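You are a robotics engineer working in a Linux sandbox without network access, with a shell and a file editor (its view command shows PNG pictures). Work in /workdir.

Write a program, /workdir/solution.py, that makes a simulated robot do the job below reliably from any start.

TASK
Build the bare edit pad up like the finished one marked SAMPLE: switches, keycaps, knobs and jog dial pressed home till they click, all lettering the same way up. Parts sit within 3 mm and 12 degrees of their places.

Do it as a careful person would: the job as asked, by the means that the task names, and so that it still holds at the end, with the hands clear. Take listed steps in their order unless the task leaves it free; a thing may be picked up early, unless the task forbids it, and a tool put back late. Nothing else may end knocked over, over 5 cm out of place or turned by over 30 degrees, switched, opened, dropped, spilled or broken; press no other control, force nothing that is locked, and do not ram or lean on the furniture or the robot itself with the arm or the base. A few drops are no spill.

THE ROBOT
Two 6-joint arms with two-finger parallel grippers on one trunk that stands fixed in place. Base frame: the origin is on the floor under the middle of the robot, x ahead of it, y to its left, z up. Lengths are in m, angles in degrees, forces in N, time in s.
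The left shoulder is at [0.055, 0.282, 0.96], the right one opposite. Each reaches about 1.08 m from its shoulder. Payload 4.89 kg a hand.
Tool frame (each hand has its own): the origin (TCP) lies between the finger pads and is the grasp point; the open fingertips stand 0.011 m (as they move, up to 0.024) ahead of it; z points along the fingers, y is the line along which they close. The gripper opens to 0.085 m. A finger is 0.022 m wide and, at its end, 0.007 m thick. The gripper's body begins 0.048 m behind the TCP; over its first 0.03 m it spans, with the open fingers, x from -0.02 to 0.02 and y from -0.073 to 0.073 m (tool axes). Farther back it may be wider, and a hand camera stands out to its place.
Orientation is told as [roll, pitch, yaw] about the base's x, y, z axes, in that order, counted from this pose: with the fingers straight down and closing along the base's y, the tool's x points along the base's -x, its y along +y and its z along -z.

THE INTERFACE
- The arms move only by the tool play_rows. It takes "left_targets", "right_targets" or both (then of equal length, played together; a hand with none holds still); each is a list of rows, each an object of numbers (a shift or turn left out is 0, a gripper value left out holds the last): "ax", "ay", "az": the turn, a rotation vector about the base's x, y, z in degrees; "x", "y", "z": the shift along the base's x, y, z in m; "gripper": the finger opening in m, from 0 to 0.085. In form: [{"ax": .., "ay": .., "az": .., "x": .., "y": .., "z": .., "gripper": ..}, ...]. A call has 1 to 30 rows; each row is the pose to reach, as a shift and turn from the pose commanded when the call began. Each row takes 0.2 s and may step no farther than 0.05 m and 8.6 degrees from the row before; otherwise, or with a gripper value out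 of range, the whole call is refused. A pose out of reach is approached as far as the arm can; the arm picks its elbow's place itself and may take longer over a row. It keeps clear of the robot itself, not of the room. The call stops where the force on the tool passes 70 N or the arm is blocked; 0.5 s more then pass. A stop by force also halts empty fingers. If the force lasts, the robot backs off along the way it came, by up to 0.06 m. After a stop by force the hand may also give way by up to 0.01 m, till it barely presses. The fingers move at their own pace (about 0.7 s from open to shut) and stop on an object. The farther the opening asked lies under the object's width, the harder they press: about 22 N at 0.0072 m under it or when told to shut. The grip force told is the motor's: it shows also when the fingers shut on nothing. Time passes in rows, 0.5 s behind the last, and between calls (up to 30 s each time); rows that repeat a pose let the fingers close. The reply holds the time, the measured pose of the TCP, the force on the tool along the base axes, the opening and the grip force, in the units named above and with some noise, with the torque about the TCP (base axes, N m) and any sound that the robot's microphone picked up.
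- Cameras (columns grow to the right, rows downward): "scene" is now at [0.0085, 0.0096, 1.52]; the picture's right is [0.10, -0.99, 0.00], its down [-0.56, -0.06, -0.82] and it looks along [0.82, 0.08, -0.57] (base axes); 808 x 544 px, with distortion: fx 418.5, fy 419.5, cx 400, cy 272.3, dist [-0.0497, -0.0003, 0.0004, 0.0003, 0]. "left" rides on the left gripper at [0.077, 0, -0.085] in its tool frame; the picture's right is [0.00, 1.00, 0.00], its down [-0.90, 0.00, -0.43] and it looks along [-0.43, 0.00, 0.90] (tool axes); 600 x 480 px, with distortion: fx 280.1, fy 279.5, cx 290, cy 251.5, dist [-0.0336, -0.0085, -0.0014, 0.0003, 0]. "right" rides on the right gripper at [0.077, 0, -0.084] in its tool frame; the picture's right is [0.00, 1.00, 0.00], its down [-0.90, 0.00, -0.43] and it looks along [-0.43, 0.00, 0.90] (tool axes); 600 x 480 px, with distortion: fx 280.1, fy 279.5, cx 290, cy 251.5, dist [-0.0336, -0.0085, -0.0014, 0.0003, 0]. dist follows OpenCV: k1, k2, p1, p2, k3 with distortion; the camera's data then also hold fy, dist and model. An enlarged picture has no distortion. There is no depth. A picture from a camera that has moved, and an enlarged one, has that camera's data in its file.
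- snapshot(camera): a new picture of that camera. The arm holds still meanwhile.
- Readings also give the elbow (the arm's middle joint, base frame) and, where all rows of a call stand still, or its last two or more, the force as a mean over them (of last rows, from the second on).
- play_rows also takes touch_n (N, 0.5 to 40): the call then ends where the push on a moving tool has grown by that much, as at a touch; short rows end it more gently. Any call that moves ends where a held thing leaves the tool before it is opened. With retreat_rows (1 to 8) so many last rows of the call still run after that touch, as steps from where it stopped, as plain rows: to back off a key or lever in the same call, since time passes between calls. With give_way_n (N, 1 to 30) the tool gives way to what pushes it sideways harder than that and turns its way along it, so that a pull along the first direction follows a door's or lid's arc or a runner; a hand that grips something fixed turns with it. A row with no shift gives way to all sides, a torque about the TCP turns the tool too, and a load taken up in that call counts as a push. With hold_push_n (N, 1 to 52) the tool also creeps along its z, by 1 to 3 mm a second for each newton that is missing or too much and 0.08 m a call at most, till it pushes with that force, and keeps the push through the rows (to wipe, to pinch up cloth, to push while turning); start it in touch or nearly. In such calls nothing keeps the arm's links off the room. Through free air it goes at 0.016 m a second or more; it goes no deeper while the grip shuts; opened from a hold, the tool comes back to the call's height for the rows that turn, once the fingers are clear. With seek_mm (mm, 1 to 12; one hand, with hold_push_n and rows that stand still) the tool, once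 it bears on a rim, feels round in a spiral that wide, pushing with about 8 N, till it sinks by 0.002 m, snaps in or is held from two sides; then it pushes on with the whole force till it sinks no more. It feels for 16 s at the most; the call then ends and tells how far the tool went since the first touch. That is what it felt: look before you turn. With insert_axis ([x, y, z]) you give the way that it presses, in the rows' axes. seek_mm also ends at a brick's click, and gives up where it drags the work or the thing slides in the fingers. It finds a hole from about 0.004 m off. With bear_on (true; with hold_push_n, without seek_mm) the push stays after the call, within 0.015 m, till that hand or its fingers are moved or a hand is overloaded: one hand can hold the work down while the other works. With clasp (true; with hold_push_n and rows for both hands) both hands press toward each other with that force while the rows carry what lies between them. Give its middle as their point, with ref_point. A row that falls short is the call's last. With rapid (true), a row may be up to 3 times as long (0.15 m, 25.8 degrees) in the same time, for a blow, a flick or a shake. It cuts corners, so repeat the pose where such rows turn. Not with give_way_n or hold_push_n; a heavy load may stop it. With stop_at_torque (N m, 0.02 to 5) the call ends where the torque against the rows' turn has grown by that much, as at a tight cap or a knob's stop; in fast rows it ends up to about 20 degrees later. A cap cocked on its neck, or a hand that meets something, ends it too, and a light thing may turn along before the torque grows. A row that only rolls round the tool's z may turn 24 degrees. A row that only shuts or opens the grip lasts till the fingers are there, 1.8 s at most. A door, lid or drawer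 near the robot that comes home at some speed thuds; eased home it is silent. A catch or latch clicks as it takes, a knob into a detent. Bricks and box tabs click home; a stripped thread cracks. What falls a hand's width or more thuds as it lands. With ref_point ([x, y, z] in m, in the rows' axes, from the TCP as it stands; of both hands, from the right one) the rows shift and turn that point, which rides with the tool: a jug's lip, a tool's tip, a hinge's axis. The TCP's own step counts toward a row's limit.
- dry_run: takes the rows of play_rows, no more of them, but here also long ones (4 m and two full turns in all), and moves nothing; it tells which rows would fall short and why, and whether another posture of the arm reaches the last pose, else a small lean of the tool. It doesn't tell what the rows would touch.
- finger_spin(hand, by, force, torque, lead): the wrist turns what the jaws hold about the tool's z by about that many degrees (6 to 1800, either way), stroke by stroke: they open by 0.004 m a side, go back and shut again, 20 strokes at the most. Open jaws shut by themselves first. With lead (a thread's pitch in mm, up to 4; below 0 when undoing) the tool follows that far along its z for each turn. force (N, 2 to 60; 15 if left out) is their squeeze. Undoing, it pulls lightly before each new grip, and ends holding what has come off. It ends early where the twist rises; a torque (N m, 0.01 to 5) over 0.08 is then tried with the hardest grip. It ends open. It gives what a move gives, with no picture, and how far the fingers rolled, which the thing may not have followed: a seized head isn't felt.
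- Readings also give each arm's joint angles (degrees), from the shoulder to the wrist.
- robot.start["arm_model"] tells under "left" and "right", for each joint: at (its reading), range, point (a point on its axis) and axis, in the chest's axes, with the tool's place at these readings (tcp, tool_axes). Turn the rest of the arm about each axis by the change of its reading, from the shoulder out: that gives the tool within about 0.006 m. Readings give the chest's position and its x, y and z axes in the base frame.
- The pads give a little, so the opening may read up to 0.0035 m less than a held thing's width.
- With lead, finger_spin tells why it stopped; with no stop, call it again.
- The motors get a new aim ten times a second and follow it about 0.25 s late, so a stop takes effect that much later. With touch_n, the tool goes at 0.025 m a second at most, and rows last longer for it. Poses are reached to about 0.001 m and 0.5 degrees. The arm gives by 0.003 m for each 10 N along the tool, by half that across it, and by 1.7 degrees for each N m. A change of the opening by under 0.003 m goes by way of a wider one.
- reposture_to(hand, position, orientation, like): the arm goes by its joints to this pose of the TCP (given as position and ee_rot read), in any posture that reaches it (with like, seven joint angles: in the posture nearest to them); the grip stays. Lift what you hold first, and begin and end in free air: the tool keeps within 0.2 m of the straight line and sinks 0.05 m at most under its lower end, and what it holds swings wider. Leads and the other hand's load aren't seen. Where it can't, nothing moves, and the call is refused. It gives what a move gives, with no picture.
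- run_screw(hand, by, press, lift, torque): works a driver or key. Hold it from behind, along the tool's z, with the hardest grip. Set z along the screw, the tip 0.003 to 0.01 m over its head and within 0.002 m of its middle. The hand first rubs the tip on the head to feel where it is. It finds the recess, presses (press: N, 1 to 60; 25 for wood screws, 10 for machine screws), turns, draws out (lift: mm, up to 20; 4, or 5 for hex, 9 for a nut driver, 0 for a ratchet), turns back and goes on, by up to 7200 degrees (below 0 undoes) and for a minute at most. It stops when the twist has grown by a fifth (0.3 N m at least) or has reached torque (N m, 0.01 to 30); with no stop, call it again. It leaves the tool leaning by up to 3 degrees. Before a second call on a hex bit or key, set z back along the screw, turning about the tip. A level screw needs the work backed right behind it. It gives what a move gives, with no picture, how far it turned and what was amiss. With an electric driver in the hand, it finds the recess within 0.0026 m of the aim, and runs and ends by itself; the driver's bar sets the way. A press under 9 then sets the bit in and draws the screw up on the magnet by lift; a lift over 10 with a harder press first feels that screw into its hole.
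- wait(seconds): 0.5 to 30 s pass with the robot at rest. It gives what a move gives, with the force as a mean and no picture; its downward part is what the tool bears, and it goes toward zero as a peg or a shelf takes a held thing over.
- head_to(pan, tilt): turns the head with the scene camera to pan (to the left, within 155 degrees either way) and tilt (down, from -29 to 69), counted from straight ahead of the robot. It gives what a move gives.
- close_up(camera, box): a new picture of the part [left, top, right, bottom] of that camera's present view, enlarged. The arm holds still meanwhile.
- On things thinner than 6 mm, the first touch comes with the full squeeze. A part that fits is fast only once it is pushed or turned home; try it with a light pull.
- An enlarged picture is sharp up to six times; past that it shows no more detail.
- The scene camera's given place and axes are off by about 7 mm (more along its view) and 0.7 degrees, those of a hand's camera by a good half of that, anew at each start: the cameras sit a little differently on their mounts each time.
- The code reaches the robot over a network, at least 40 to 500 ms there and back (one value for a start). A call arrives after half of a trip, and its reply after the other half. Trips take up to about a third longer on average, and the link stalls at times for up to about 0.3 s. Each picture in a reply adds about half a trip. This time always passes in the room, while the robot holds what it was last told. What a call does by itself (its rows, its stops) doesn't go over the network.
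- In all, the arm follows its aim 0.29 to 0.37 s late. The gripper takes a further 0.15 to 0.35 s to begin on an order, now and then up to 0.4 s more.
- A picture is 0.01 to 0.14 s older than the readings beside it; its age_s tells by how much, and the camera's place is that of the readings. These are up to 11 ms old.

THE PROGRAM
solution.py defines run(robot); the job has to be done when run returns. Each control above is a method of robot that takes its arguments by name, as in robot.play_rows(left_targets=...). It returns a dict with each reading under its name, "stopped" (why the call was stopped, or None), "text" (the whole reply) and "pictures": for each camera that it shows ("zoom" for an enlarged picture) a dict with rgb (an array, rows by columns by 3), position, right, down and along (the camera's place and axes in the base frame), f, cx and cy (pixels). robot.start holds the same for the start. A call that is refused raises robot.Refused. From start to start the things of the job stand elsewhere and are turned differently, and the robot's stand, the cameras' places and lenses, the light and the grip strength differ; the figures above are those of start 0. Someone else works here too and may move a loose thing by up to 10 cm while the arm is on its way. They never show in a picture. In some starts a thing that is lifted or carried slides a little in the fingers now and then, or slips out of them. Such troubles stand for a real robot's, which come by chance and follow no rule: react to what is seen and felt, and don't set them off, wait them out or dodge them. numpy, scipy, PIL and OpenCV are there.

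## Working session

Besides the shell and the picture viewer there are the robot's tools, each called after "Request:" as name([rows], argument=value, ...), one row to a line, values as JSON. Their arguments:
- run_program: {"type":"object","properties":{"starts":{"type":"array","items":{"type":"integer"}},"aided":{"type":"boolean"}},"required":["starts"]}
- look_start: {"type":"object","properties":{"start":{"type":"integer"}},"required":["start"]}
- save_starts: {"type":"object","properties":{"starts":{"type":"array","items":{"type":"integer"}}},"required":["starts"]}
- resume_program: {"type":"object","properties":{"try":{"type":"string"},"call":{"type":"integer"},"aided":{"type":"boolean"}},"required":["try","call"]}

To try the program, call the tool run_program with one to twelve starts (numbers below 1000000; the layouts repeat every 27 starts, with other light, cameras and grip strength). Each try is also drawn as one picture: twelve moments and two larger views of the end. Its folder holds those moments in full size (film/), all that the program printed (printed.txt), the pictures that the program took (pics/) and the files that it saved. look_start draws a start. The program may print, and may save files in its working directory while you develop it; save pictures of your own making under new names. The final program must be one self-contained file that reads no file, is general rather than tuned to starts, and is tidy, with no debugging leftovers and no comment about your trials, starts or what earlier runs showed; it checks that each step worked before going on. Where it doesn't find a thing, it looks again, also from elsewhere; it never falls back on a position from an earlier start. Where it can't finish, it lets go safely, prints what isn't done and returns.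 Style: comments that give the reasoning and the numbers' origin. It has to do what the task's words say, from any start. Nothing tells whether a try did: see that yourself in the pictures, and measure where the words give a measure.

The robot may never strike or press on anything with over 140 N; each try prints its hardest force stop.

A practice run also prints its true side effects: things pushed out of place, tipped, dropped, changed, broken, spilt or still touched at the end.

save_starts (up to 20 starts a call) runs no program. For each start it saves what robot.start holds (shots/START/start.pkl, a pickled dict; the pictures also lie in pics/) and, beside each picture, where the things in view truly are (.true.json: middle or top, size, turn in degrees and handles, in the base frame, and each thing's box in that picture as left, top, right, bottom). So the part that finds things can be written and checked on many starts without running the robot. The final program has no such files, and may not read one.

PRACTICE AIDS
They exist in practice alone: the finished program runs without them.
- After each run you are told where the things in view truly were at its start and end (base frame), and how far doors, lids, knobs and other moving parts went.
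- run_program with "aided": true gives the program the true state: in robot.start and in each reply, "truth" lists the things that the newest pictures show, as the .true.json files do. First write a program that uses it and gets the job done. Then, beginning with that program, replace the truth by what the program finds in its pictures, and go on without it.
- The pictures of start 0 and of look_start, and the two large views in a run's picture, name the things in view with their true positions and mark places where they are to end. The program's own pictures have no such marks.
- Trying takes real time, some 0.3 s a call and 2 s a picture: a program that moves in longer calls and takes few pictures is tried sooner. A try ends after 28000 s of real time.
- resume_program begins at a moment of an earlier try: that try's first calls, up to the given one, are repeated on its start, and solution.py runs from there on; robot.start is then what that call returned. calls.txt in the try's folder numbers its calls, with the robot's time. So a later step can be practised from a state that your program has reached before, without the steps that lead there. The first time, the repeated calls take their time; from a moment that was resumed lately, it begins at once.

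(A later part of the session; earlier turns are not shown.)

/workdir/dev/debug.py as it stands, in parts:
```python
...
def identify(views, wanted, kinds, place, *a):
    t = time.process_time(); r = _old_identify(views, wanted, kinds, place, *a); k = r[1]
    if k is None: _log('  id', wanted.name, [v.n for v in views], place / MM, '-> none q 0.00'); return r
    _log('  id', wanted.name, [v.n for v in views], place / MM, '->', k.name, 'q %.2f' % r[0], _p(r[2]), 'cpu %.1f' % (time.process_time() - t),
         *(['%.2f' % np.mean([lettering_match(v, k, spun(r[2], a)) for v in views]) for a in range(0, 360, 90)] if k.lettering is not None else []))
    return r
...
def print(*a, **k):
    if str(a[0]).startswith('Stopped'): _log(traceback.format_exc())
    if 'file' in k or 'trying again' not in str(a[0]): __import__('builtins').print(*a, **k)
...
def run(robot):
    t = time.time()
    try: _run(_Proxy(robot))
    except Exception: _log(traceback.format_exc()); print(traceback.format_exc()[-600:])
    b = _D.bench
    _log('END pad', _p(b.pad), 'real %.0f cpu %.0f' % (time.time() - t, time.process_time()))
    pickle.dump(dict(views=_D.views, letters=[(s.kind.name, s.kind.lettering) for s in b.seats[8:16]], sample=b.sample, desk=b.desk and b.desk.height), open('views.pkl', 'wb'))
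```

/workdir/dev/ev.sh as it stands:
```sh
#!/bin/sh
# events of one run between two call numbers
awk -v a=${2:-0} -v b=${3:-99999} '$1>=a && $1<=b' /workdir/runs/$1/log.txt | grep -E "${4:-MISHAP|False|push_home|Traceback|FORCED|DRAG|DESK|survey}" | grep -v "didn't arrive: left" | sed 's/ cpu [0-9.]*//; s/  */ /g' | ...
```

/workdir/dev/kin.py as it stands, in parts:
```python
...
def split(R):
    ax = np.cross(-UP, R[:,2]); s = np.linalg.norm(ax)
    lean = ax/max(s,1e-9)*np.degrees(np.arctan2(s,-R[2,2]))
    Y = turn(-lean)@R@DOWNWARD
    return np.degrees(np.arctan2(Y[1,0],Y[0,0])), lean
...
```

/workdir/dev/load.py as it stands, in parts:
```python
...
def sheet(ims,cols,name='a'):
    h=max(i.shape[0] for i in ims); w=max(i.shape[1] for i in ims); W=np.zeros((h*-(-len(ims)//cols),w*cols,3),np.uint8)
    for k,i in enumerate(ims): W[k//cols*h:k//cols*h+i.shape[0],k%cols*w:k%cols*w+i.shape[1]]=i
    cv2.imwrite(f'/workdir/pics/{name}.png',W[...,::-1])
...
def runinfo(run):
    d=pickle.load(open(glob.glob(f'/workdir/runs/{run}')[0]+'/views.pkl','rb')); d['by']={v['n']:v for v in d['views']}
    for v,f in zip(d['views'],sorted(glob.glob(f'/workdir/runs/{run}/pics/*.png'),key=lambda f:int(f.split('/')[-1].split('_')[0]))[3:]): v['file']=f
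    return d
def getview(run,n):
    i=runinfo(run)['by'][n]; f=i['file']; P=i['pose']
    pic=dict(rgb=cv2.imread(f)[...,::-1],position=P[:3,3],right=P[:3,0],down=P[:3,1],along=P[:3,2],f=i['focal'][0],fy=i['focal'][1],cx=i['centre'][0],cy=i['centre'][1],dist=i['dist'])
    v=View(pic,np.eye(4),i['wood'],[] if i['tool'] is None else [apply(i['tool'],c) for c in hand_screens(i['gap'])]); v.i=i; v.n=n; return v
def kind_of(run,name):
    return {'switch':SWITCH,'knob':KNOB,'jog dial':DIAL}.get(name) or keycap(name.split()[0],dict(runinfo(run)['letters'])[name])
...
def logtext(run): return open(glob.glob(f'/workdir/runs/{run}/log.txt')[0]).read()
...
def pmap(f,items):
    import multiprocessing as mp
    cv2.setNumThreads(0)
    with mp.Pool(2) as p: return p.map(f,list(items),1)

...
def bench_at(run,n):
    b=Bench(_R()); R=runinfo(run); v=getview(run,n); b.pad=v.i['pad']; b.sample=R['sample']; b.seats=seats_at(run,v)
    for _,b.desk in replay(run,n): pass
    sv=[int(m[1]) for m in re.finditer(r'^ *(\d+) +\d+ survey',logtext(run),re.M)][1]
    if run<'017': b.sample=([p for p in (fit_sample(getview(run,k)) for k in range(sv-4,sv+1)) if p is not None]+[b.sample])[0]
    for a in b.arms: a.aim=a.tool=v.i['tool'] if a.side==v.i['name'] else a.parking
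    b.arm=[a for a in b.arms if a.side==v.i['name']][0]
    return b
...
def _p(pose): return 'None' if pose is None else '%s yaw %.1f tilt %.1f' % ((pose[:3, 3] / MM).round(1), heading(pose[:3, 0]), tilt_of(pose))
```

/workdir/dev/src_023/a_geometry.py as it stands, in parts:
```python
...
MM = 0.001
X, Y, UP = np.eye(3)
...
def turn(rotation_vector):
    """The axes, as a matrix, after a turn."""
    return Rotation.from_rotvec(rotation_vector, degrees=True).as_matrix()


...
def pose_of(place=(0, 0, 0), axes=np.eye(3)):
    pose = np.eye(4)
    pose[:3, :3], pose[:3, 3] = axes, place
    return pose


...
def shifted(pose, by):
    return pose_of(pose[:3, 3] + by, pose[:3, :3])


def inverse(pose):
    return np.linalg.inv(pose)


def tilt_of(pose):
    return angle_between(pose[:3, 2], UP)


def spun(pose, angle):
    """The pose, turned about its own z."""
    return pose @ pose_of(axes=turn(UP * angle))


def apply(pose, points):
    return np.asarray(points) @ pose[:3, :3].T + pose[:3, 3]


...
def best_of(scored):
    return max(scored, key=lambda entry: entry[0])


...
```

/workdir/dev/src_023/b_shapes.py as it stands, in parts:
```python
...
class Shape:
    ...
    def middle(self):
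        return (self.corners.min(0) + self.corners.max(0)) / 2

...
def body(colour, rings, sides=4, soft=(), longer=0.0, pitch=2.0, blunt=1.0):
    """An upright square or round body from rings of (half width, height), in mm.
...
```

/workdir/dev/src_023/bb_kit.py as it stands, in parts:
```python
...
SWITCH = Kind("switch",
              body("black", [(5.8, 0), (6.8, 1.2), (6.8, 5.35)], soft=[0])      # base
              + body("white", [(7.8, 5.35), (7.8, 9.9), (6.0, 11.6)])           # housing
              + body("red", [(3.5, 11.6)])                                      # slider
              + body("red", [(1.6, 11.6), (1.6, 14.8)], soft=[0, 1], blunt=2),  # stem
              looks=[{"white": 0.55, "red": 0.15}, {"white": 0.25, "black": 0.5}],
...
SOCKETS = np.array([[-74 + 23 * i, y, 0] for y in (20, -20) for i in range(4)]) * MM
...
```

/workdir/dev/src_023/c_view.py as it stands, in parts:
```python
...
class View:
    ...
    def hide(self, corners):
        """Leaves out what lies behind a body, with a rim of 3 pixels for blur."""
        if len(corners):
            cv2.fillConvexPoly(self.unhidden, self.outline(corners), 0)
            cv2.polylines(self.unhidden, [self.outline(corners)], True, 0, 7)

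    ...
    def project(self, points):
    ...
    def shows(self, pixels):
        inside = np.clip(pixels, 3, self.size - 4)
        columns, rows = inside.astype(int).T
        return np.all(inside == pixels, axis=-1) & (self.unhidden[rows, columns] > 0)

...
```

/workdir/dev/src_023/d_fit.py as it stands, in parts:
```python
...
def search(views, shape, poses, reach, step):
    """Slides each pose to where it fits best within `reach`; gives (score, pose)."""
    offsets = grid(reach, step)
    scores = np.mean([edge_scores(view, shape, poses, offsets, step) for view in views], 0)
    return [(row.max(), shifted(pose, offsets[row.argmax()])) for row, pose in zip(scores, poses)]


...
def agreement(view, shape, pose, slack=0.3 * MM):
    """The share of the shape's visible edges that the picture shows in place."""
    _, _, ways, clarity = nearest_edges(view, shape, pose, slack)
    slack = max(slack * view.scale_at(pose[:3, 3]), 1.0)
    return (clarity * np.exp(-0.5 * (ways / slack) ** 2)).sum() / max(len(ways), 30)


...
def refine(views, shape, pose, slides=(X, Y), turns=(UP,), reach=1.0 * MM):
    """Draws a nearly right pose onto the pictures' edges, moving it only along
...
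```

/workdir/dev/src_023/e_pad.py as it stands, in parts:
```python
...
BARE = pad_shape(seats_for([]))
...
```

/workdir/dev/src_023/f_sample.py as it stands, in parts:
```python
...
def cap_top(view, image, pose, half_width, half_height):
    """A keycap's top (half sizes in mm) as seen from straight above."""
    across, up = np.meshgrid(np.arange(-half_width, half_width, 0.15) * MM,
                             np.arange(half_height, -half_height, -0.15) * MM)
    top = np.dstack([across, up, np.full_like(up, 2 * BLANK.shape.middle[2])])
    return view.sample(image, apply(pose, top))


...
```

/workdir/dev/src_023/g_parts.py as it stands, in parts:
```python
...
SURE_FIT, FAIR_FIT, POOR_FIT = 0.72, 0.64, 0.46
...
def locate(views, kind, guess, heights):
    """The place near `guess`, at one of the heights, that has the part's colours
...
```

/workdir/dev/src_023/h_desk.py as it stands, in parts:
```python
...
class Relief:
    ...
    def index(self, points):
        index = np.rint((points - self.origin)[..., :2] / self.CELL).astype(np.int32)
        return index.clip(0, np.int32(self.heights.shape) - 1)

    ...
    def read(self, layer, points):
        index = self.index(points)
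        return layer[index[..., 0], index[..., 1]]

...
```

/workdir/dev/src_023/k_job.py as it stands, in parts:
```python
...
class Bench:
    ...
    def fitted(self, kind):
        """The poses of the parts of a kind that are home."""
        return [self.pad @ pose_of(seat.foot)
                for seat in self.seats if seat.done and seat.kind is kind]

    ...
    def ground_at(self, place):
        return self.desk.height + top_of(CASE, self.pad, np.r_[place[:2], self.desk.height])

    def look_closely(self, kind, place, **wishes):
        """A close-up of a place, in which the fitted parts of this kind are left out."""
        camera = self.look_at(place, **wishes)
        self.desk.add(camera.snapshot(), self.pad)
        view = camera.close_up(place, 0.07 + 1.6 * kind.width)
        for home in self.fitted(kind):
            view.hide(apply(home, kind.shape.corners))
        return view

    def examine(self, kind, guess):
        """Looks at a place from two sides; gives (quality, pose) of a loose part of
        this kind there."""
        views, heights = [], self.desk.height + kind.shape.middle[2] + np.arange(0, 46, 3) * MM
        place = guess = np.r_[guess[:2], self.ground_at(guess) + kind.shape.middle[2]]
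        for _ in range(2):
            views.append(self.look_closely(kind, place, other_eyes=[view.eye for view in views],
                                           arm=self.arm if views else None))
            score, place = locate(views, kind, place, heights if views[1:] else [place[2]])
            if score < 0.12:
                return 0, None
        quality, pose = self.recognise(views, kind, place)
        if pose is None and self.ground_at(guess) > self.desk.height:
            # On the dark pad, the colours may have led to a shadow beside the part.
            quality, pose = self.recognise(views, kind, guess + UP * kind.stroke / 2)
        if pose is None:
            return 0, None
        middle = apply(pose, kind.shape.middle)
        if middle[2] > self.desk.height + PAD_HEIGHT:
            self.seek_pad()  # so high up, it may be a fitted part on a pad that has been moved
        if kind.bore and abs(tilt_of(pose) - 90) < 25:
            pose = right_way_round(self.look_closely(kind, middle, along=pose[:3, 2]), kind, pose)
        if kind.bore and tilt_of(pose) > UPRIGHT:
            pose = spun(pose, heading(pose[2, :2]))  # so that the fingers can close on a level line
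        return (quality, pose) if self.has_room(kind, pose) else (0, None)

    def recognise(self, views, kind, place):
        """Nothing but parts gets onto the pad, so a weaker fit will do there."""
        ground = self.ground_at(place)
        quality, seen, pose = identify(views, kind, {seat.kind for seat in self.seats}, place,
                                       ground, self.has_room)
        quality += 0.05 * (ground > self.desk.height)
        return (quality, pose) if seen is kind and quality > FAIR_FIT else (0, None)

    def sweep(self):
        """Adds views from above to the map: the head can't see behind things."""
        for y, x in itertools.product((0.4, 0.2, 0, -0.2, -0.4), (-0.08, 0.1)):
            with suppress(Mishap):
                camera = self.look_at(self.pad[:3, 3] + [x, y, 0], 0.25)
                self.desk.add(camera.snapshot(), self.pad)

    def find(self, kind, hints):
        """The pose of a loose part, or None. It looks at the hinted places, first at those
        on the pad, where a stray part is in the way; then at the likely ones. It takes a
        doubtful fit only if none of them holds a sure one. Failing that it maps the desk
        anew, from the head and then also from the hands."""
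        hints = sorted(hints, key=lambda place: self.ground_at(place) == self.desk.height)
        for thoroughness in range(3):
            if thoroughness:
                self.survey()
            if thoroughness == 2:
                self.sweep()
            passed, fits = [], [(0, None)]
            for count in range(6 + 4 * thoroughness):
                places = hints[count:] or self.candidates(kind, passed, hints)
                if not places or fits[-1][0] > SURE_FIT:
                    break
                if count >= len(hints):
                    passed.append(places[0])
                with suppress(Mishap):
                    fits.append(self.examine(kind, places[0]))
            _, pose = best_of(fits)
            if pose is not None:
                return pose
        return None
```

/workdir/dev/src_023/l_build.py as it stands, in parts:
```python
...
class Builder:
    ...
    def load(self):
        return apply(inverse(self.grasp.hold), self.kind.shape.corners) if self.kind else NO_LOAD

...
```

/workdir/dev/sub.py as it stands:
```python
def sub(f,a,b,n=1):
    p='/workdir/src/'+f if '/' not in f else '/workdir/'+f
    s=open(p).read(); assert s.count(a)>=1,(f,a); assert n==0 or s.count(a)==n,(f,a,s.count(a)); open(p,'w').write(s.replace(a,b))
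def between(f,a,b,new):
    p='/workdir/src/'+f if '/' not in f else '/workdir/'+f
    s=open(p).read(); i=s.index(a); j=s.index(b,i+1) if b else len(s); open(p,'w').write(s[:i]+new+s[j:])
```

View /workdir/pics/a.png

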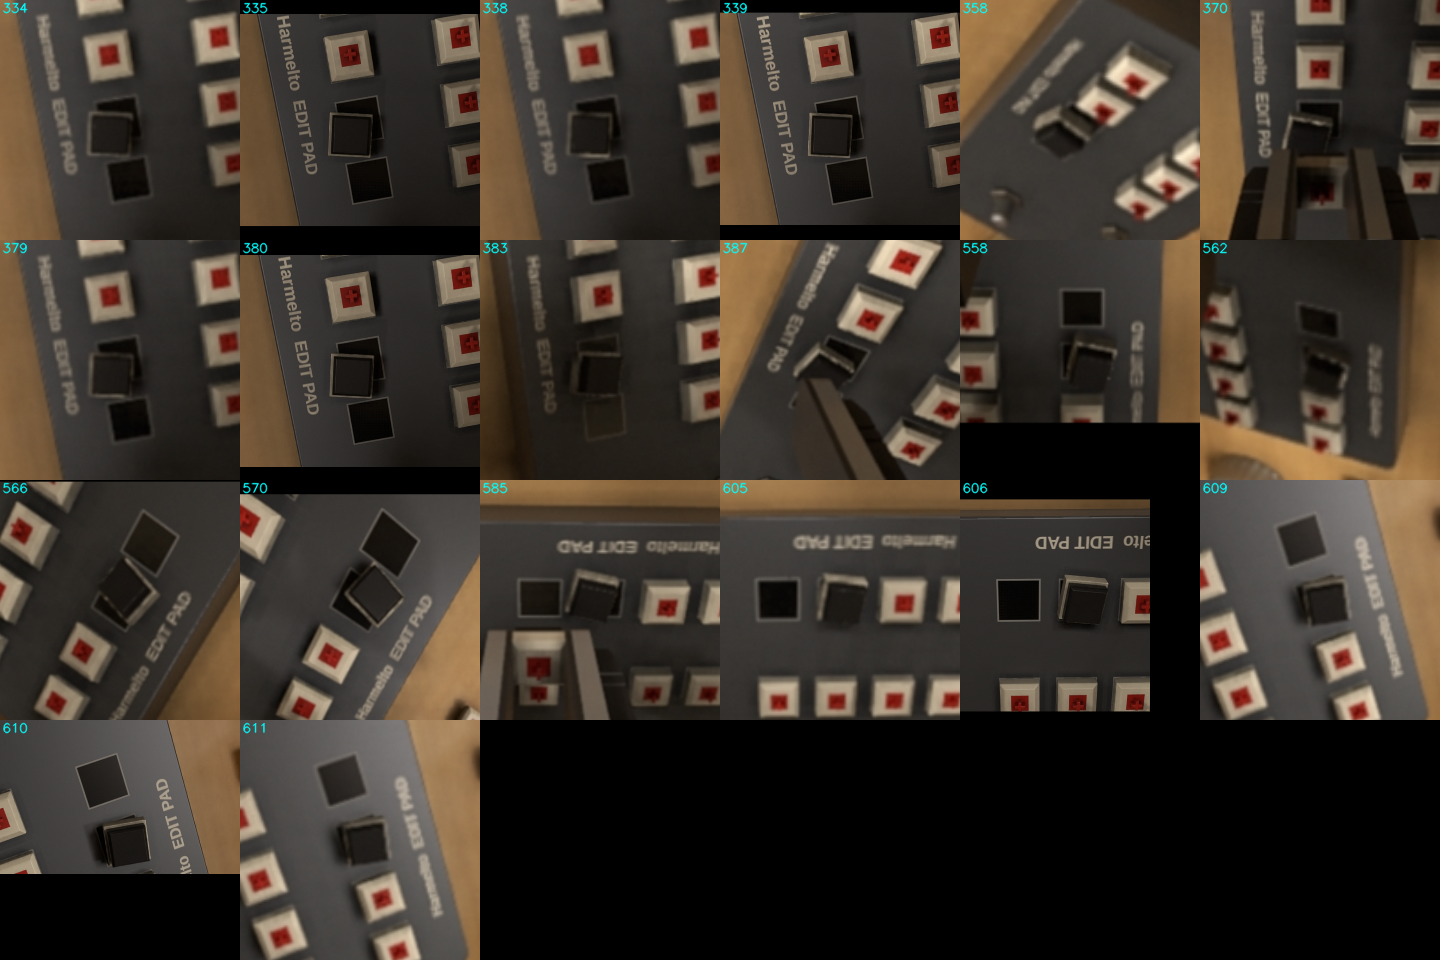

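```bash
cd /workdir && export OMP_NUM_THREADS=1; head -8 runs/023_start136/log.txt | cut -c1-150; cat > dev/tempty.py <<'EOF'
exec(open('/workdir/dev/load.py').read())
def one(run):
    R=runinfo(run); L=logtext(run); n1=int(re.search(r'^ *(\d+) +\d+ mount',L,re.M)[1])
    zs=[v for v in R['views'] if v['n']<=n1 and v['name']!='scene' and not np.any(v['dist'])][-3:]
    later=[v for v in R['views'] if v['n']>n1 and v['name']==zs[0]['name'] and np.any(v['dist'])][0]
    m=re.search(r'mount \d \[(.*?)\] \[(.*?)\]',L)
    views=[getview(run,z['n']) for z in zs]; pad=later['pad']
    for v in views:
        v.wood=later['wood']
        p=search([v],BARE,[pad],8*MM,1*MM)[0][1]; p=refine([v],BARE,p,reach=1.5*MM); v.pose=pad@inverse(p)@v.pose
    sv=[int(m[1]) for m in re.finditer(r'^ *(\d+) +\d+ survey',L,re.M)][1]
    n=[v['n'] for v in R['views'] if v['n']>sv][0]; b=bench_at(run,n); b.pad=pad; out=[]
    for k,pair in ((0,views[:2]),(5,views[1:]),(7,views[:2]),(16,views[1:]),(18,views[:2])):
        s=b.seats[k]; g=apply(pad,s.place)+UP*(s.kind.shape.middle[2]+s.kind.stroke/2)
        q,kind,pose=identify(pair,s.kind,{x.kind for x in b.seats},g,b.ground_at(g),b.has_room)
        out.append('%.2f %s %3.0f'%(q,kind and kind.name[:3],tilt_of(pose) if kind else 0))
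    return run+' '+' | '.join(out)
print('\n'.join(pmap(one,['022_start%d'%i for i in range(121,133)]+['023_start%d'%i for i in range(133,145)])))
EOF
time python dev/tempty.py
```

```text
  11     8 sample [ 836.7 -132.7  860.6] yaw -90.0 tilt 62.7 ['blu', 'ora', 'pur', 'whi', 'red', 'gre', 'bla', 'yel']
  17    12 survey
  29    36 mount 4 [-1.1 -1.2  9.4] [-0.2  0.5 -0.2] [795.2  99.9 804.2] yaw -89.7 tilt 0.0 miss 0.09
  30    36 mount 1 [ 3.  -3.   6.6] [-0.5 -0.2  0.5] [795.2  99.9 804.2] yaw -89.7 tilt 0.0 miss 0.04
  43    62 mount 4 [3.6 4.4 9.5] [-0.2  0.3 -0.1] [795.1  99.9 804.2] yaw -89.7 tilt 0.0 miss 0.05
  48    69     pad 48 True 0.89 moved [0.3 0.1 0. ] -0.28 cpu 4.6
  53    69 survey
  61    87   id switch [57, 61] [715.9 143.5 787.2] -> switch q 0.84 [715.1 142.8 779.8] yaw 80.1 tilt 0.0 cpu 2.2multiprocessing.pool.RemoteTraceback: 
"""
Traceback (most recent call last):
  File "/workdir/dev/tempty.py", line 15, in one
    q,kind,pose=identify(pair,s.kind,{x.kind for x in b.seats},g,b.ground_at(g),b.has_room)
                ~~~~~~~~^^^^^^^^^^^^^^^^^^^^^^^^^^^^^^^^^^^^^^^^^^^^^^^^^^^^^^^^^^^^^^^^^^^
  File "/workdir/src/g_parts.py", line 127, in identify
    score, place = locate(views, kind, middle, [ground + kind.shape.middle[2]])
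                   ~~~~~~^^^^^^^^^^^^^^^^^^^^^^^^^^^^^^^^^^^^^^^^^^^^^^^^^^^^^^
  File "/workdir/src/g_parts.py", line 44, in locate
    scores = np.mean([likeness(lambda colour: view.sample(view.masks[colour], points),
                      ~~~~~~~~^^^^^^^^^^^^^^^^^^^^^^^^^^^^^^^^^^^^^^^^^^^^^^^^^^^^^^^^
  File "/workdir/src/g_parts.py", line 28, in likeness
    layer = layer_of(colour) / share
            ~~~~~~~~^^^^^^^^
  File "/workdir/src/g_parts.py", line 44, in <lambda>
    scores = np.mean([likeness(lambda colour: view.sample(view.masks[colour], points),
                                                          ^^^^^^^^^^
  File "/workdir/src/c_view.py", line 110, in masks
    shades = self.shades - self.wood - self.shadow() * [0.5, 0.5, 0.85]
             ~~~~~~~~~~~~^~~~~~~~~~~
TypeError: unsupported operand type(s) for -: 'float' and 'NoneType'
"""

The above exception was the direct cause of the following exception:

Traceback (most recent call last):
  File "/workdir/dev/tempty.py", line 18, in <module>
    print('\n'.join(pmap(one,['022_start%d'%i for i in range(121,133)]+['023_start%d'%i for i in range(133,145)])))
                    ~~~~^^^^^^^^^^^^^^^^^^^^^^^^^^^^^^^^^^^^^^^^^^^^^^^^^^^^^^^^^^^^^^^^^^^^^^^^^^^^^^^^^^^^^^^^^
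  File "<string>", line 62, in pmap
TypeError: unsupported operand type(s) for -: 'float' and 'NoneType'

real	0m22.610s
user	0m40.110s
sys	0m3.334s
```

```bash
cd /workdir && export OMP_NUM_THREADS=1; sed -i "s/v.wood=later\['wood'\]/v.wood=[w['wood'] for w in R['views'] if w['name']==later['name'] and w['wood'] is not None][0]/" dev/tempty.py; time python dev/tempty.py 2>&1 | tail -26
```

```text
022_start121 0.66 swi 152 | 0.44 kno  90 | 0.50 swi 145 | 0.20 kno 134 | 0.24 jog 135
022_start122 0.68 swi 170 | 0.55 swi 168 | 0.60 swi 156 | 0.00 None   0 | 0.18 jog  90
022_start123 0.69 swi 177 | 0.45 swi 162 | 0.62 swi 151 | 0.00 None   0 | 0.21 jog 180
022_start124 0.65 swi 177 | 0.63 swi 175 | 0.64 swi 156 | 0.41 kno  90 | 0.01 jog   0
022_start125 0.62 swi 174 | 0.54 swi 150 | 0.58 swi 156 | 0.00 None   0 | 0.27 jog  90
022_start126 0.63 swi 161 | 0.43 swi 141 | 0.59 swi 154 | 0.00 None   0 | 0.17 jog  90
022_start127 0.59 swi 159 | 0.55 swi 170 | 0.60 swi 160 | 0.26 kno 121 | 0.19 jog 180
022_start128 0.67 swi 172 | 0.47 swi 159 | 0.52 swi 145 | 0.02 kno  81 | 0.02 jog 155
022_start129 0.63 swi 173 | 0.47 swi 141 | 0.62 swi 159 | 0.00 None   0 | 0.17 jog   0
022_start130 0.59 swi 174 | 0.51 swi 169 | 0.54 swi 147 | 0.00 None   0 | 0.18 jog  90
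022_start131 0.65 swi 177 | 0.56 swi 141 | 0.60 swi 157 | 0.01 kno  90 | 0.24 jog  90
022_start132 0.64 swi 173 | 0.49 swi 141 | 0.53 swi 131 | 0.41 kno  90 | 0.04 jog   0
023_start133 0.53 swi 159 | 0.43 swi 135 | 0.52 swi 159 | 0.04 kno  90 | 0.23 jog  90
023_start134 0.69 swi 177 | 0.50 swi 164 | 0.59 swi 149 | 0.00 None   0 | 0.18 jog 180
023_start135 0.71 swi 177 | 0.50 swi 163 | 0.60 swi 153 | 0.00 None   0 | 0.23 jog 180
023_start136 0.63 swi 169 | 0.51 swi 141 | 0.62 swi 151 | 0.00 None   0 | 0.18 jog 180
023_start137 0.59 swi 169 | 0.44 swi 141 | 0.61 swi 156 | 0.08 kno 180 | 0.12 jog 180
023_start138 0.68 swi 179 | 0.60 swi 173 | 0.65 swi 153 | 0.38 kno  90 | 0.21 jog 180
023_start139 0.51 swi 174 | 0.44 swi 141 | 0.40 bla 105 | 0.39 kno  90 | 0.25 jog   0
023_start140 0.65 swi 175 | 0.40 swi 141 | 0.67 swi 157 | 0.05 kno  90 | 0.08 jog 180
023_start141 0.67 swi 176 | 0.52 swi 161 | 0.64 swi 156 | 0.00 None   0 | 0.17 jog   0
023_start142 0.67 swi 178 | 0.46 swi 161 | 0.62 swi 155 | 0.07 kno 150 | 0.20 jog 180
023_start143 0.60 swi 169 | 0.40 bla 105 | 0.55 swi 146 | 0.31 kno  90 | 0.19 jog   0
023_start144 0.64 swi 172 | 0.52 swi 141 | 0.60 swi 152 | 0.00 None   0 | 0.04 jog 101
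real	5m26.147s
user	10m36.249s
sys	0m2.427s
```

```bash
cd /workdir && export OMP_NUM_THREADS=1; cat > /tmp/v.py <<'EOF'
exec(open('/workdir/dev/load.py').read())
RIM=body("black", [(7.5, 0)], pitch=1.5)
def rim(v,pad,k):
    return agreement(v,RIM,refine([v],RIM,pad@pose_of(SOCKETS[k]),turns=(),reach=1.5*MM),slack=.5*MM)
def one(run):
    R=runinfo(run); out=[]
    sv=[int(m[1]) for m in re.finditer(r'^ *(\d+) +\d+ survey',logtext(run),re.M)][1]
    for i in R['views']:
        if i['n']>sv and i['name']!='scene' and not np.any(i['dist']) and not i['kind'] and i['gap']>.055 and not all(i['done'][:8]):
            v=None
            for k in range(8):
                if i['done'][k]: continue
                v=v or getview(run,i['n'])
                if v.shows(v.project(apply(i['pad']@pose_of(SOCKETS[k]),RIM.edges[:,:3]*1.2))).all(): out.append((round(rim(v,i['pad'],k),2),run[-3:],i['n'],k))
    return out
r=sum(pmap(one,['022_start%d'%i for i in range(121,133)]+['023_start%d'%i for i in range(133,145)]),[])
bl=[x for x in r if x[1]=='136' and x[3]==6 and 328<x[2]<1115]; em=sorted(x for x in r if x not in bl)
print([(x[0],x[2]) for x in bl]); print(len(em),np.percentile([x[0] for x in em],[1,5,25,50])); print(em[:15])
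EOF
python /tmp/v.py
```

```text
[(0.72, 335), (0.73, 339), (0.73, 380), (0.73, 408), (0.73, 437), (0.72, 466), (0.71, 500), (0.7, 528), (0.8, 606), (0.63, 610), (0.89, 1039), (0.94, 1052), (0.93, 1089), (0.77, 1093), (0.94, 1105), (0.77, 1109)]
15 [0.99 0.99 0.99 1.  ]
[(0.99, '129', 144, 2), (0.99, '129', 144, 3), (0.99, '129', 144, 7), (0.99, '129', 148, 2), (0.99, '129', 152, 2), (1.0, '136', 335, 7), (1.0, '136', 339, 7), (1.0, '136', 380, 7), (1.0, '136', 408, 7), (1.0, '136', 437, 7), (1.0, '136', 466, 7), (1.0, '136', 500, 7), (1.0, '136', 528, 7), (1.0, '136', 606, 7), (1.0, '136', 610, 7)]
```

```bash
cd /workdir && export OMP_NUM_THREADS=1; cat > /tmp/v.py <<'EOF'
exec(open('/workdir/dev/load.py').read())
RIM=body("black", [(7.5, 0)], pitch=1.5)
def rim(vs,pad,k):
    p=refine(vs,RIM,pad@pose_of(SOCKETS[k]),turns=(),reach=1.5*MM)
    return [min(agreement(v,RIM,p,slack=s*MM) for v in vs) for s in (.3,.5)]
def one(run):
    R=runinfo(run); L=logtext(run); n1=int(re.search(r'^ *(\d+) +\d+ mount',L,re.M)[1])
    zs=[v for v in R['views'] if v['n']<=n1 and v['name']!='scene' and not np.any(v['dist'])][-3:]
    pad=[v for v in R['views'] if v['n']>n1][0]['pad']; views=[getview(run,z['n']) for z in zs]
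    for v in views:
        p=search([v],BARE,[pad],8*MM,1*MM)[0][1]; p=refine([v],BARE,p,reach=1.5*MM); v.pose=pad@inverse(p)@v.pose
    return [rim(pair,shifted(pad,np.array([1,-1,0])*MM),k) for k in range(8) for pair in (views[:2],views[1:])]
r=np.array(sum(pmap(one,['022_start%d'%i for i in range(121,133)]+['023_start%d'%i for i in range(133,145)]),[]))
print(np.percentile(r,[0,1,5,25,50],axis=0).T)
run='023_start136'
for a,b,k in ((606,610,7),(606,610,6),(1089,1093,6),(1105,1109,6),(335,606,6)):
    vs=[getview(run,a),getview(run,b)]; print(a,b,k,np.array(rim(vs,vs[1].i['pad'],k)))
EOF
python /tmp/v.py
```

```text
[[0.43 0.5  0.59 0.74 0.81]
 [0.58 0.67 0.72 0.88 0.92]]
606 610 7 [0.97 0.99]
606 610 6 [0.47 0.54]
1089 1093 6 [0.51 0.65]
1105 1109 6 [0.74 0.76]
335 606 6 [0.53 0.62]
```

```bash
cd /workdir && export OMP_NUM_THREADS=1; grep -h "id switch.*-> switch" runs/01[6-9]*/log.txt runs/02*/log.txt | sed 's/[][]/ /g' | awk '{for(i=1;i<=NF;i++){if($i=="tilt")t=$(i+1); if($i=="q"){q=$(i+1);z=$(i+4)}} if(t>120 && q>0.6) printf "q%s z%d t%d; ", q, z, t}'; echo; cat > /tmp/v.py <<'EOF'
exec(open('/workdir/dev/load.py').read())
run='023_start136'
b=bench_at(run,610)
for a,c in ((606,610),(335,606),(335,610),(380,610)):
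    vs=[getview(run,a),getview(run,c)]; s=b.seats[6]
    for v in vs:
        for home in b.fitted(SWITCH): v.hide(apply(home,SWITCH.shape.corners))
    g=apply(b.pad,s.place)+UP*(s.kind.shape.middle[2]+s.kind.stroke/2)
    q,kind,pose=identify(vs,s.kind,{x.kind for x in b.seats},g,b.ground_at(g),b.has_room); print(a,c,q,kind.name,_p(pose), [locate(w,SWITCH,g,[g[2]]) for w in (vs[:1],vs)])
EOF
python /tmp/v.py
```

```text
q0.89 z792 t141; q0.83 z793 t141; q0.63 z795 t159; q0.62 z811 t162; q0.63 z812 t160; q0.62 z807 t168; q0.87 z792 t141; q0.85 z792 t141; q0.84 z792 t141; q0.92 z792 t141; q0.86 z792 t141; q0.68 z812 t177; q0.79 z813 t172; q0.79 z813 t167; q0.88 z792 t141; 
606 610 0.8501516213159486 switch [786.9 101.7 814.6] yaw -7.4 tilt 171.9 [(0.18767744, array([0.79, 0.1 , 0.81])), (0.09383872, array([0.79, 0.1 , 0.81]))]
335 606 0.6623395448209686 black keycap [778.4 100.  812.9] yaw 169.9 tilt 92.0 [(0.028524173, array([0.77, 0.13, 0.81])), (0.09383872, array([0.79, 0.1 , 0.81]))]
335 610 0.5537667075737033 switch [788.1  74.5 816.7] yaw -87.8 tilt 141.0 [(0.028524173, array([0.77, 0.13, 0.81])), (0.014262087, array([0.77, 0.13, 0.81]))]
380 610 0.5813880115799092 switch [785.9  97.2 815.8] yaw -102.9 tilt 149.7 [(0.032821793, array([0.77, 0.13, 0.81])), (0.016410897, array([0.77, 0.13, 0.81]))]
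```

```bash
cd /workdir && cat > /tmp/t4.py <<'EOF'
exec(open('/workdir/dev/sub.py').read())
f='k_job.py'
between(f,'    def examine(self','        if pose is None:\n            return 0, None\n        middle','''    def examine(self, kind, guess):
        """Looks at a place from two sides; gives (quality, pose) of a loose part of this
        kind there. On the dark pad the colours may miss a part's black side, or lead to a
        shadow beside it, so there the shape is tried at the guess itself as well."""
        views, heights = [], self.desk.height + kind.shape.middle[2] + np.arange(0, 46, 3) * MM
        place = np.r_[guess[:2], self.ground_at(guess) + kind.shape.middle[2]]
        blind_guesses = [place + UP * kind.stroke / 2] if self.is_over_pad(guess) else []
        for _ in range(2):
            views.append(self.look_closely(kind, place, other_eyes=[view.eye for view in views],
                                           arm=self.arm if views else None))
            score, place = locate(views, kind, place, heights if views[1:] else [place[2]])
            places = [place, *blind_guesses] if score > 0.12 else blind_guesses
            if not places:
                return 0, None
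            place = places[0]
        quality, pose = best_of(self.recognise(views, kind, place) for place in places)
''')
between(f,'    def recognise(self','    def sweep','''    def recognise(self, views, kind, place):
        quality, seen, pose = identify(views, kind, {seat.kind for seat in self.seats}, place,
                                       self.ground_at(place), self.has_room)
        if self.is_over_pad(place):
            # Nothing but parts gets onto the pad, so a weaker fit will do there. Only a
            # switch on its head needs a better one: an empty socket looks much like it.
            quality += -0.05 if seen is SWITCH and tilt_of(pose) > 120 else 0.05
        return (quality, pose) if seen is kind and quality > FAIR_FIT else (0, None)

''')
sub(f,'''    def look_closely(self''','''    def is_over_pad(self, place):
        return self.ground_at(place) > self.desk.height

    def look_closely(self''')
sub(f,'key=lambda place: self.ground_at(place) == self.desk.height)','key=lambda place: not self.is_over_pad(place))')
EOF
python /tmp/t4.py; dev/ev.sh 023_start141 295 470 'orange|MISHAP|set down' 170; dev/ev.sh 023_start133 340 420 'id |grasp|MISHAP|settle|set down' 170;
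```

```text
 311 504 MISHAP the hand was stopped on its way down
 397 637 id orange keycap [393, 397] [ 732.7 -155.3 785.5] -> orange keycap q 0.88 [ 732.2 -155. 779.9] yaw -37.6 tilt 0.0 0.83 0.06 0.78 0.03
 397 637 grasp orange keycap left cost 0.0 seat slant 0 lean 0 tip [-0. 0. 1.5] stretch 0.780 roll -6 clash 0.0
 404 652 picked orange keycap gap 17.7
 413 667 held orange keycap 413 0.28 0.76 [-0.6 -0.3 -0. ] gap 17.6
 415 671 press orange keycap True end [-0.3 0.1 -0.2] : it sank and bears again, or is held from two 
 419 675 home orange keycap False 419 q 0.97 [-0.2 -0.4 0. ] yaw 178.3 tilt 0.0
 427 684 id orange keycap [423, 427] [817.3 149.7 812.5] -> orange keycap q 0.92 [814.6 151.1 810.9] yaw -90.1 tilt 2.4 0.89 0.03 0.76 0.07
 436 704 push_home orange keycap True
 436 704 home orange keycap True 429 q 1.03 [0.4 0.3 0. ] yaw -0.1 tilt 0.0
 436 704 SEAT 9 orange keycap True
 344 492 settle [-0.8 -1.2 1.1] -> [ 0.3 -0.3 0.2] 1 rot [-0.1 -0.1 -0.2]
 347 495 settle [ 0.1 -0.4 0.3] -> [ 0.1 -0.4 0.3] 0 rot [-0.1 -0.1 -0.1]
 361 519 id orange keycap [357, 361] [ 932.6 -355.4 785.2] -> orange keycap q 1.00 [ 933.4 -355. 779.5] yaw -15.8 tilt 0.0 0.88 0.03 0.76 0.03
 361 519 grasp orange keycap right cost 3.1 DESK tilt 0 slant 0 lean 0 tip [-2. 0. 1.5] stretch 0.768 roll -11 clash 15.2
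 363 529 MISHAP the hand was stopped on its way down
 372 543 id orange keycap [368, 372] [ 933.4 -355. 785.2] -> orange keycap q 1.00 [ 933.3 -354.8 779.5] yaw -16.3 tilt 0.0 0.88 0.03 0.76 0.02
 372 543 grasp orange keycap right cost 3.1 DESK tilt 0 slant 0 lean 0 tip [0. 2. 1.5] stretch 0.771 roll 78 clash 16.8
 375 551 settle [-0.2 1.1 1.5] -> [-0.1 0. 0.3] 1 rot [ 0.1 -0.2 0.1]
 378 554 MISHAP the hand was stopped on its way down
 387 566 id orange keycap [383, 387] [ 933.3 -354.8 785.2] -> orange keycap q 1.01 [ 933.5 -355. 779.5] yaw -16.3 tilt 0.0 0.88 0.04 0.76 0.03
 387 566 grasp orange keycap right DRAG [-26. -15. 0.] slant 25 lean 25 tip [ 6.2 6.5 15.6] stretch 0.680 roll -144 clash 3.3
 392 577 settle [-0.4 0.6 -0. ] -> [ 0.5 -0.1 -0. ] 3 rot [-0. -0.1 -0.1]
 396 582 settle [0.8 0. 1.2] -> [-0.4 -0.3 0.5] 1 rot [-0. -0.1 -0.1]
 407 602 id orange keycap [403, 407] [ 907.5 -370. 788.2] -> orange keycap q 1.00 [ 907.5 -370.1 779.5] yaw -15.4 tilt 0.0 0.92 0.02 0.79 0.02
 407 602 grasp orange keycap right cost 4.9 DESK tilt 0 slant 5 lean 5 tip [-0. 0. 2.5] stretch 0.767 roll -9 clash 3.4
 412 615 settle [ 0.1 0.7 -1.3] -> [ 0.1 0. -0.1] 3 rot [-0.1 -0.2 0. ]
 418 621 settle [-0.3 -2.1 0.3] -> [ 0.4 0.7 -0. ] 3 rot [-0.1 -0.2 0. ]
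```

```bash
cd /workdir && export OMP_NUM_THREADS=1; cat > /tmp/v.py <<'EOF'
exec(open('/workdir/dev/load.py').read())
rows=[]
for f in sorted(glob.glob('runs/0[12]*/log.txt')):
    if f<'runs/015': continue
    for m in re.finditer(r'id (\w+) keycap \[(\d+), (\d+)\].*-> \1 keycap q ([\d.]+) .* tilt (\d)\.\d cpu [\d.]+ (\S+) \S+ (\S+)',open(f).read()):
        if float(m[4])>.7: rows.append((round(float(m[6])-float(m[7]),2),m[1],f.split('/')[1],int(m[3]),m[6]))
rows.sort(); print(len(rows)); print(*rows[:14],sep='\n')
for c in sorted({r[1] for r in rows}): print(c,np.percentile([r[0] for r in rows if r[1]==c],[0,5,50]))
ims=[]
for run in ['023_start141','023_start136','023_start138','022_start123',rows[1][2],rows[2][2]]:
    for k,l in runinfo(run)['letters']: ims.append(cv2.resize(np.uint8((np.exp(l)-25).clip(0,255)),None,fx=2,fy=2))
run='023_start141'; k=kind_of(run,'orange keycap')
for n in (419,423,427,429):
    v=getview(run,n); p=refine([v],k.shape,v.i['pad']@pose_of(SOCKETS[1]+UP*k.home)); ims.append(cv2.resize(cap_top(v,v.rgb,p,6.6,3.5),None,fx=2,fy=2))
sheet(ims,8)
EOF
python /tmp/v.py
```

```text
717
(0.04, 'blue', '018_start119', 1653, '0.91')
(0.04, 'blue', '018_start119', 1861, '0.92')
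(0.04, 'blue', '018_start119', 1908, '0.92')
(0.04, 'blue', '018_start119', 2064, '0.92')
(0.04, 'blue', '018_start119', 2559, '0.92')
(0.04, 'blue', '018_start119', 2653, '0.92')
(0.05, 'blue', '015_start4', 415, '0.94')
(0.05, 'blue', '016_start119', 677, '0.93')
(0.05, 'blue', '018_start119', 817, '0.93')
(0.05, 'blue', '018_start119', 958, '0.93')
(0.05, 'blue', '018_start119', 1002, '0.93')
(0.05, 'blue', '018_start119', 1056, '0.93')
(0.05, 'blue', '018_start119', 1105, '0.93')
(0.05, 'blue', '018_start119', 1160, '0.93')
black [0.14 0.15 0.2 ]
blue [0.04 0.05 0.07]
green [0.18 0.19 0.23]
orange [0.05 0.07 0.13]
purple [0.08 0.12 0.17]
red [0.22 0.24 0.3 ]
white [0.07 0.08 0.1 ]
yellow [0.13 0.17 0.21]
```

View /workdir/pics/a.png

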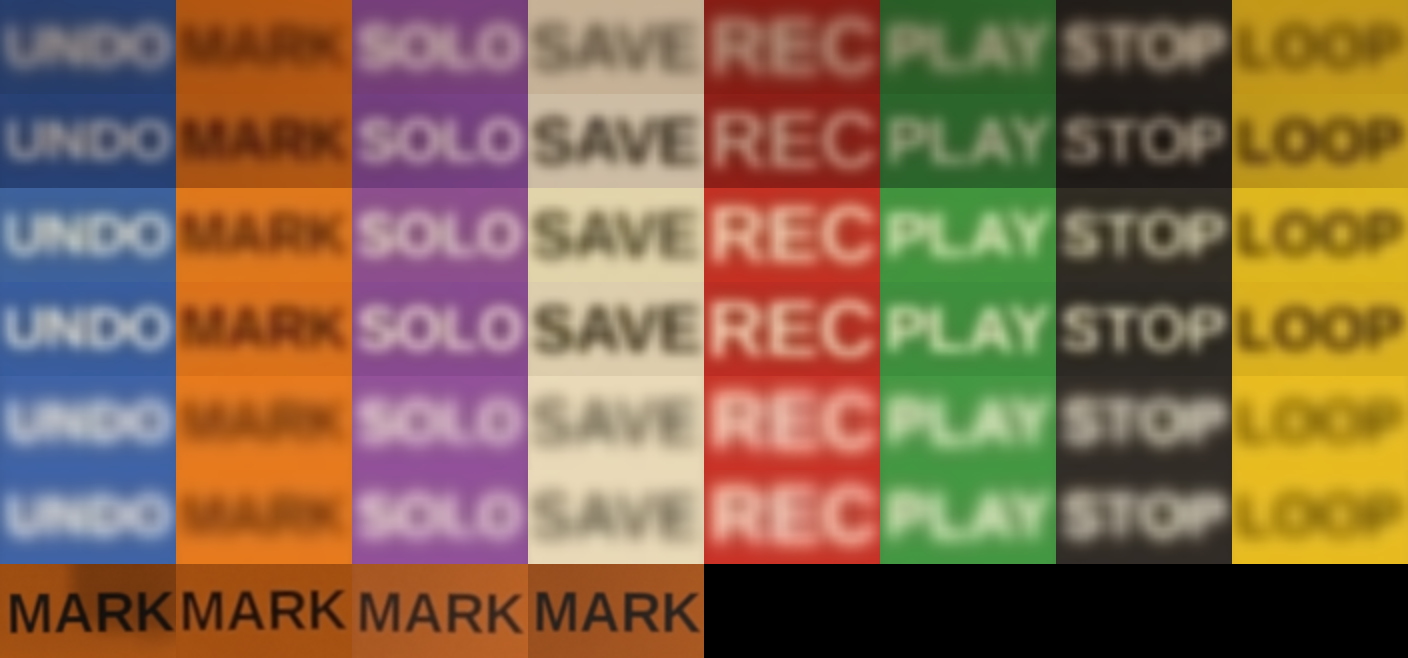

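```bash
cd /workdir && export OMP_NUM_THREADS=1; cat > /tmp/v.py <<'EOF'
exec(open('/workdir/dev/load.py').read())
def one(run):
    out=[]; L=logtext(run)
    if not os.path.exists(f'runs/{run}/views.pkl'): return out
    for m in list(re.finditer(r'id (\w+) keycap \[(\d+), (\d+)\].*-> \1 keycap q ([\d.]+) \[(.*?)\] yaw (\S+) tilt 0\.0',L))[:20]:
        if float(m[4])>.75:
            k=kind_of(run,m[1]+' keycap'); p=pose_of(np.array(m[5].split(),float)*MM,turn(UP*float(m[6])))
            for n in (int(m[2]),int(m[3])):
                v=getview(run,n); out.append((run,n,m[1],k.lettering,[cap_top(v,v.logs,spun(p,a),7.8,4.7) for a in (0,90,180,270)]))
    names=[k for k,_ in runinfo(run)['letters']]
    for m in re.finditer(r'home (\w+) keycap \w+ (\d+) q ([\d.]+) \[(.*?)\]',L):
        if float(m[3])>.75:
            k=kind_of(run,m[1]+' keycap'); v=getview(run,int(m[2])); p=refine([v],k.shape,v.i['pad']@pose_of(SOCKETS[names.index(k.name)]+UP*k.home+np.array(m[4].split(),float)*MM))
            out.append((run,v.n,m[1],k.lettering,[cap_top(v,v.logs,spun(p,a),7.8,4.7) for a in (0,90,180,270)]))
    return out
runs=[os.path.basename(d) for d in sorted(glob.glob('runs/0[12]*')) if d>='runs/016' and os.path.exists(d+'/log.txt') and '021' not in d]
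D=sum(pmap(one,runs),[]); pickle.dump(D,open('/tmp/letters.pkl','wb')); print(len(D))
EOF
time python /tmp/v.py; cat > /tmp/w.py <<'EOF'
exec(open('/workdir/dev/load.py').read())
D=pickle.load(open('/tmp/letters.pkl','rb'))
G=lambda a,s,t=None: cv2.GaussianBlur(a,(0,0),s,sigmaY=t or s)
def ev(cfg):
    name,b=cfg; f=F[name]
    c=np.array([[cv2.matchTemplate(f(G(t,b)),f(d[3]),cv2.TM_CCOEFF_NORMED).max() for t in d[4]] for d in D]); m=c[:,0]-c[:,1:].max(1)
    return '%s b%.1f margin %s c0 %s c90 %s worst %s'%(name,b,np.percentile(m,[0,.2,1,5,50]),np.percentile(c[:,0],[0,1,5,50]),np.percentile(c[:,1],[50,100]),[(D[i][0][-3:],D[i][1],D[i][2]) for i in np.argsort(m)[:3]])
F={'raw':lambda a:a,'hp3':lambda a:a-G(a,3),'hp5':lambda a:a-G(a,5),'hp8':lambda a:a-G(a,8),'x6':lambda a:a-G(a,6,.1),'x10':lambda a:a-G(a,10,.1)}
print('\n'.join(pmap(ev,[(n,b) for n in F for b in (2,2.7)])))
EOF
python /tmp/w.py
```

```text
2170
raw b2.0 margin [-0.67 -0.03  0.04  0.05  0.16] c0 [0.06 0.6  0.71 0.93] c90 [0.1  0.82] worst [('t20', 2222, 'yellow'), ('t20', 2079, 'yellow'), ('117', 488, 'orange')]
raw b2.7 margin [-0.71 -0.04  0.03  0.04  0.15] c0 [0.06 0.59 0.71 0.97] c90 [0.1  0.85] worst [('t20', 2079, 'yellow'), ('t20', 2222, 'yellow'), ('117', 488, 'orange')]
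hp3 b2.0 margin [-0.41 -0.07  0.16  0.17  0.36] c0 [0.12 0.48 0.59 0.81] c90 [0.17 0.6 ] worst [('t20', 2079, 'yellow'), ('t20', 2222, 'yellow'), ('t21', 839, 'black')]
hp3 b2.7 margin [-0.44 -0.07  0.18  0.19  0.38] c0 [0.1  0.56 0.65 0.87] c90 [0.2  0.66] worst [('t20', 2079, 'yellow'), ('t20', 2222, 'yellow'), ('t21', 839, 'black')]
hp5 b2.0 margin [-0.45 -0.03  0.16  0.18  0.34] c0 [0.09 0.55 0.65 0.85] c90 [0.2  0.66] worst [('t20', 2079, 'yellow'), ('t20', 2222, 'yellow'), ('t21', 839, 'black')]
hp5 b2.7 margin [-0.48 -0.03  0.18  0.2   0.34] c0 [0.07 0.6  0.7  0.9 ] c90 [0.21 0.71] worst [('t20', 2079, 'yellow'), ('t20', 2222, 'yellow'), ('117', 488, 'orange')]
hp8 b2.0 margin [-0.54 -0.01  0.12  0.15  0.28] c0 [0.05 0.62 0.72 0.87] c90 [0.17 0.72] worst [('t20', 2079, 'yellow'), ('t20', 2222, 'yellow'), ('117', 488, 'orange')]
hp8 b2.7 margin [-0.58 -0.02  0.12  0.14  0.27] c0 [0.05 0.66 0.76 0.92] c90 [0.17 0.76] worst [('t20', 2079, 'yellow'), ('t20', 2222, 'yellow'), ('117', 488, 'orange')]
x6 b2.0 margin [-0.39 -0.11  0.17  0.19  0.37] c0 [0.04 0.49 0.57 0.8 ] c90 [0.21 0.63] worst [('t20', 2079, 'yellow'), ('t20', 2222, 'yellow'), ('t21', 839, 'black')]
x6 b2.7 margin [-0.43 -0.11  0.19  0.21  0.37] c0 [0.05 0.52 0.61 0.83] c90 [0.21 0.67] worst [('t20', 2079, 'yellow'), ('t20', 2222, 'yellow'), ('t21', 839, 'black')]
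x10 b2.0 margin [-0.42 -0.05  0.21  0.23  0.38] c0 [0.02 0.49 0.58 0.8 ] c90 [0.18 0.64] worst [('t20', 2079, 'yellow'), ('t20', 2222, 'yellow'), ('t21', 839, 'black')]
x10 b2.7 margin [-0.47 -0.04  0.21  0.25  0.38] c0 [0.02 0.51 0.61 0.83] c90 [0.16 0.68] worst [('t20', 2079, 'yellow'), ('t20', 2222, 'yellow'), ('t21', 839, 'black')]
real	0m23.171s
user	0m38.064s
sys	0m3.793s
```

```bash
cd /workdir && export OMP_NUM_THREADS=1; cat > /tmp/w.py <<'EOF'
exec(open('/workdir/dev/load.py').read())
D=pickle.load(open('/tmp/letters.pkl','rb'))
G=lambda a,s,t=None: cv2.GaussianBlur(a,(0,0),s,sigmaY=t or s)
f=lambda a:a-G(a,5)
c=np.array([[cv2.matchTemplate(f(G(t,2.7)),f(d[3]),cv2.TM_CCOEFF_NORMED).max() for t in d[4]] for d in D]); m=c[:,0]-c[:,1:].max(1)
ims=[]
for i in np.argsort(m)[:16]:
    print(D[i][:3],c[i]); ims.append(cv2.resize(np.uint8((np.exp(D[i][4][0])-25).clip(0,255)),None,fx=1.6,fy=1.6))
sheet(ims,8)
# other words, and blank tops
rng=np.random.default_rng(0); o=[];raw=[]
for _ in range(600):
    a,b=rng.integers(len(D),size=2)
    if D[a][2]!=D[b][2]:
        o.append(max(cv2.matchTemplate(f(G(t,2.7)),f(D[a][3]),cv2.TM_CCOEFF_NORMED).max() for t in D[b][4])); raw.append(max(cv2.matchTemplate(G(t,2),D[a][3],cv2.TM_CCOEFF_NORMED).max() for t in D[b][4]))
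print(np.percentile(o,[50,90,99]),np.percentile(raw,[50,90,99]))
EOF
python /tmp/w.py
```

```text
('019_start20', 2079, 'yellow') [0.23 0.71 0.23 0.42]
('019_start20', 2222, 'yellow') [0.23 0.69 0.22 0.42]
('016_start117', 488, 'orange') [0.07 0.06 0.03 0.21]
('019_start21', 839, 'black') [0.29 0.23 0.43 0.28]
('020_start25', 519, 'orange') [0.26 0.09 0.29 0.1 ]
('018_start119', 3193, 'blue') [0.34 0.16 0.37 0.25]
('018_start119', 2740, 'blue') [0.36 0.15 0.38 0.26]
('018_start119', 2689, 'blue') [0.24 0.16 0.22 0.22]
('023_start140', 457, 'orange') [0.49 0.08 0.34 0.1 ]
('020_start119', 565, 'blue') [0.73 0.09 0.57 0.12]
('018_start119', 1680, 'blue') [0.77 0.14 0.6  0.2 ]
('022_start127', 633, 'white') [0.9  0.13 0.74 0.13]
('020_start25', 617, 'white') [0.95 0.14 0.78 0.13]
('018_start15', 766, 'white') [0.92 0.14 0.75 0.09]
('018_start119', 2635, 'blue') [0.72 0.06 0.56 0.13]
('020_start18', 677, 'white') [0.91 0.09 0.74 0.08]
[0.24 0.46 0.58] [0.17 0.68 0.74]
```

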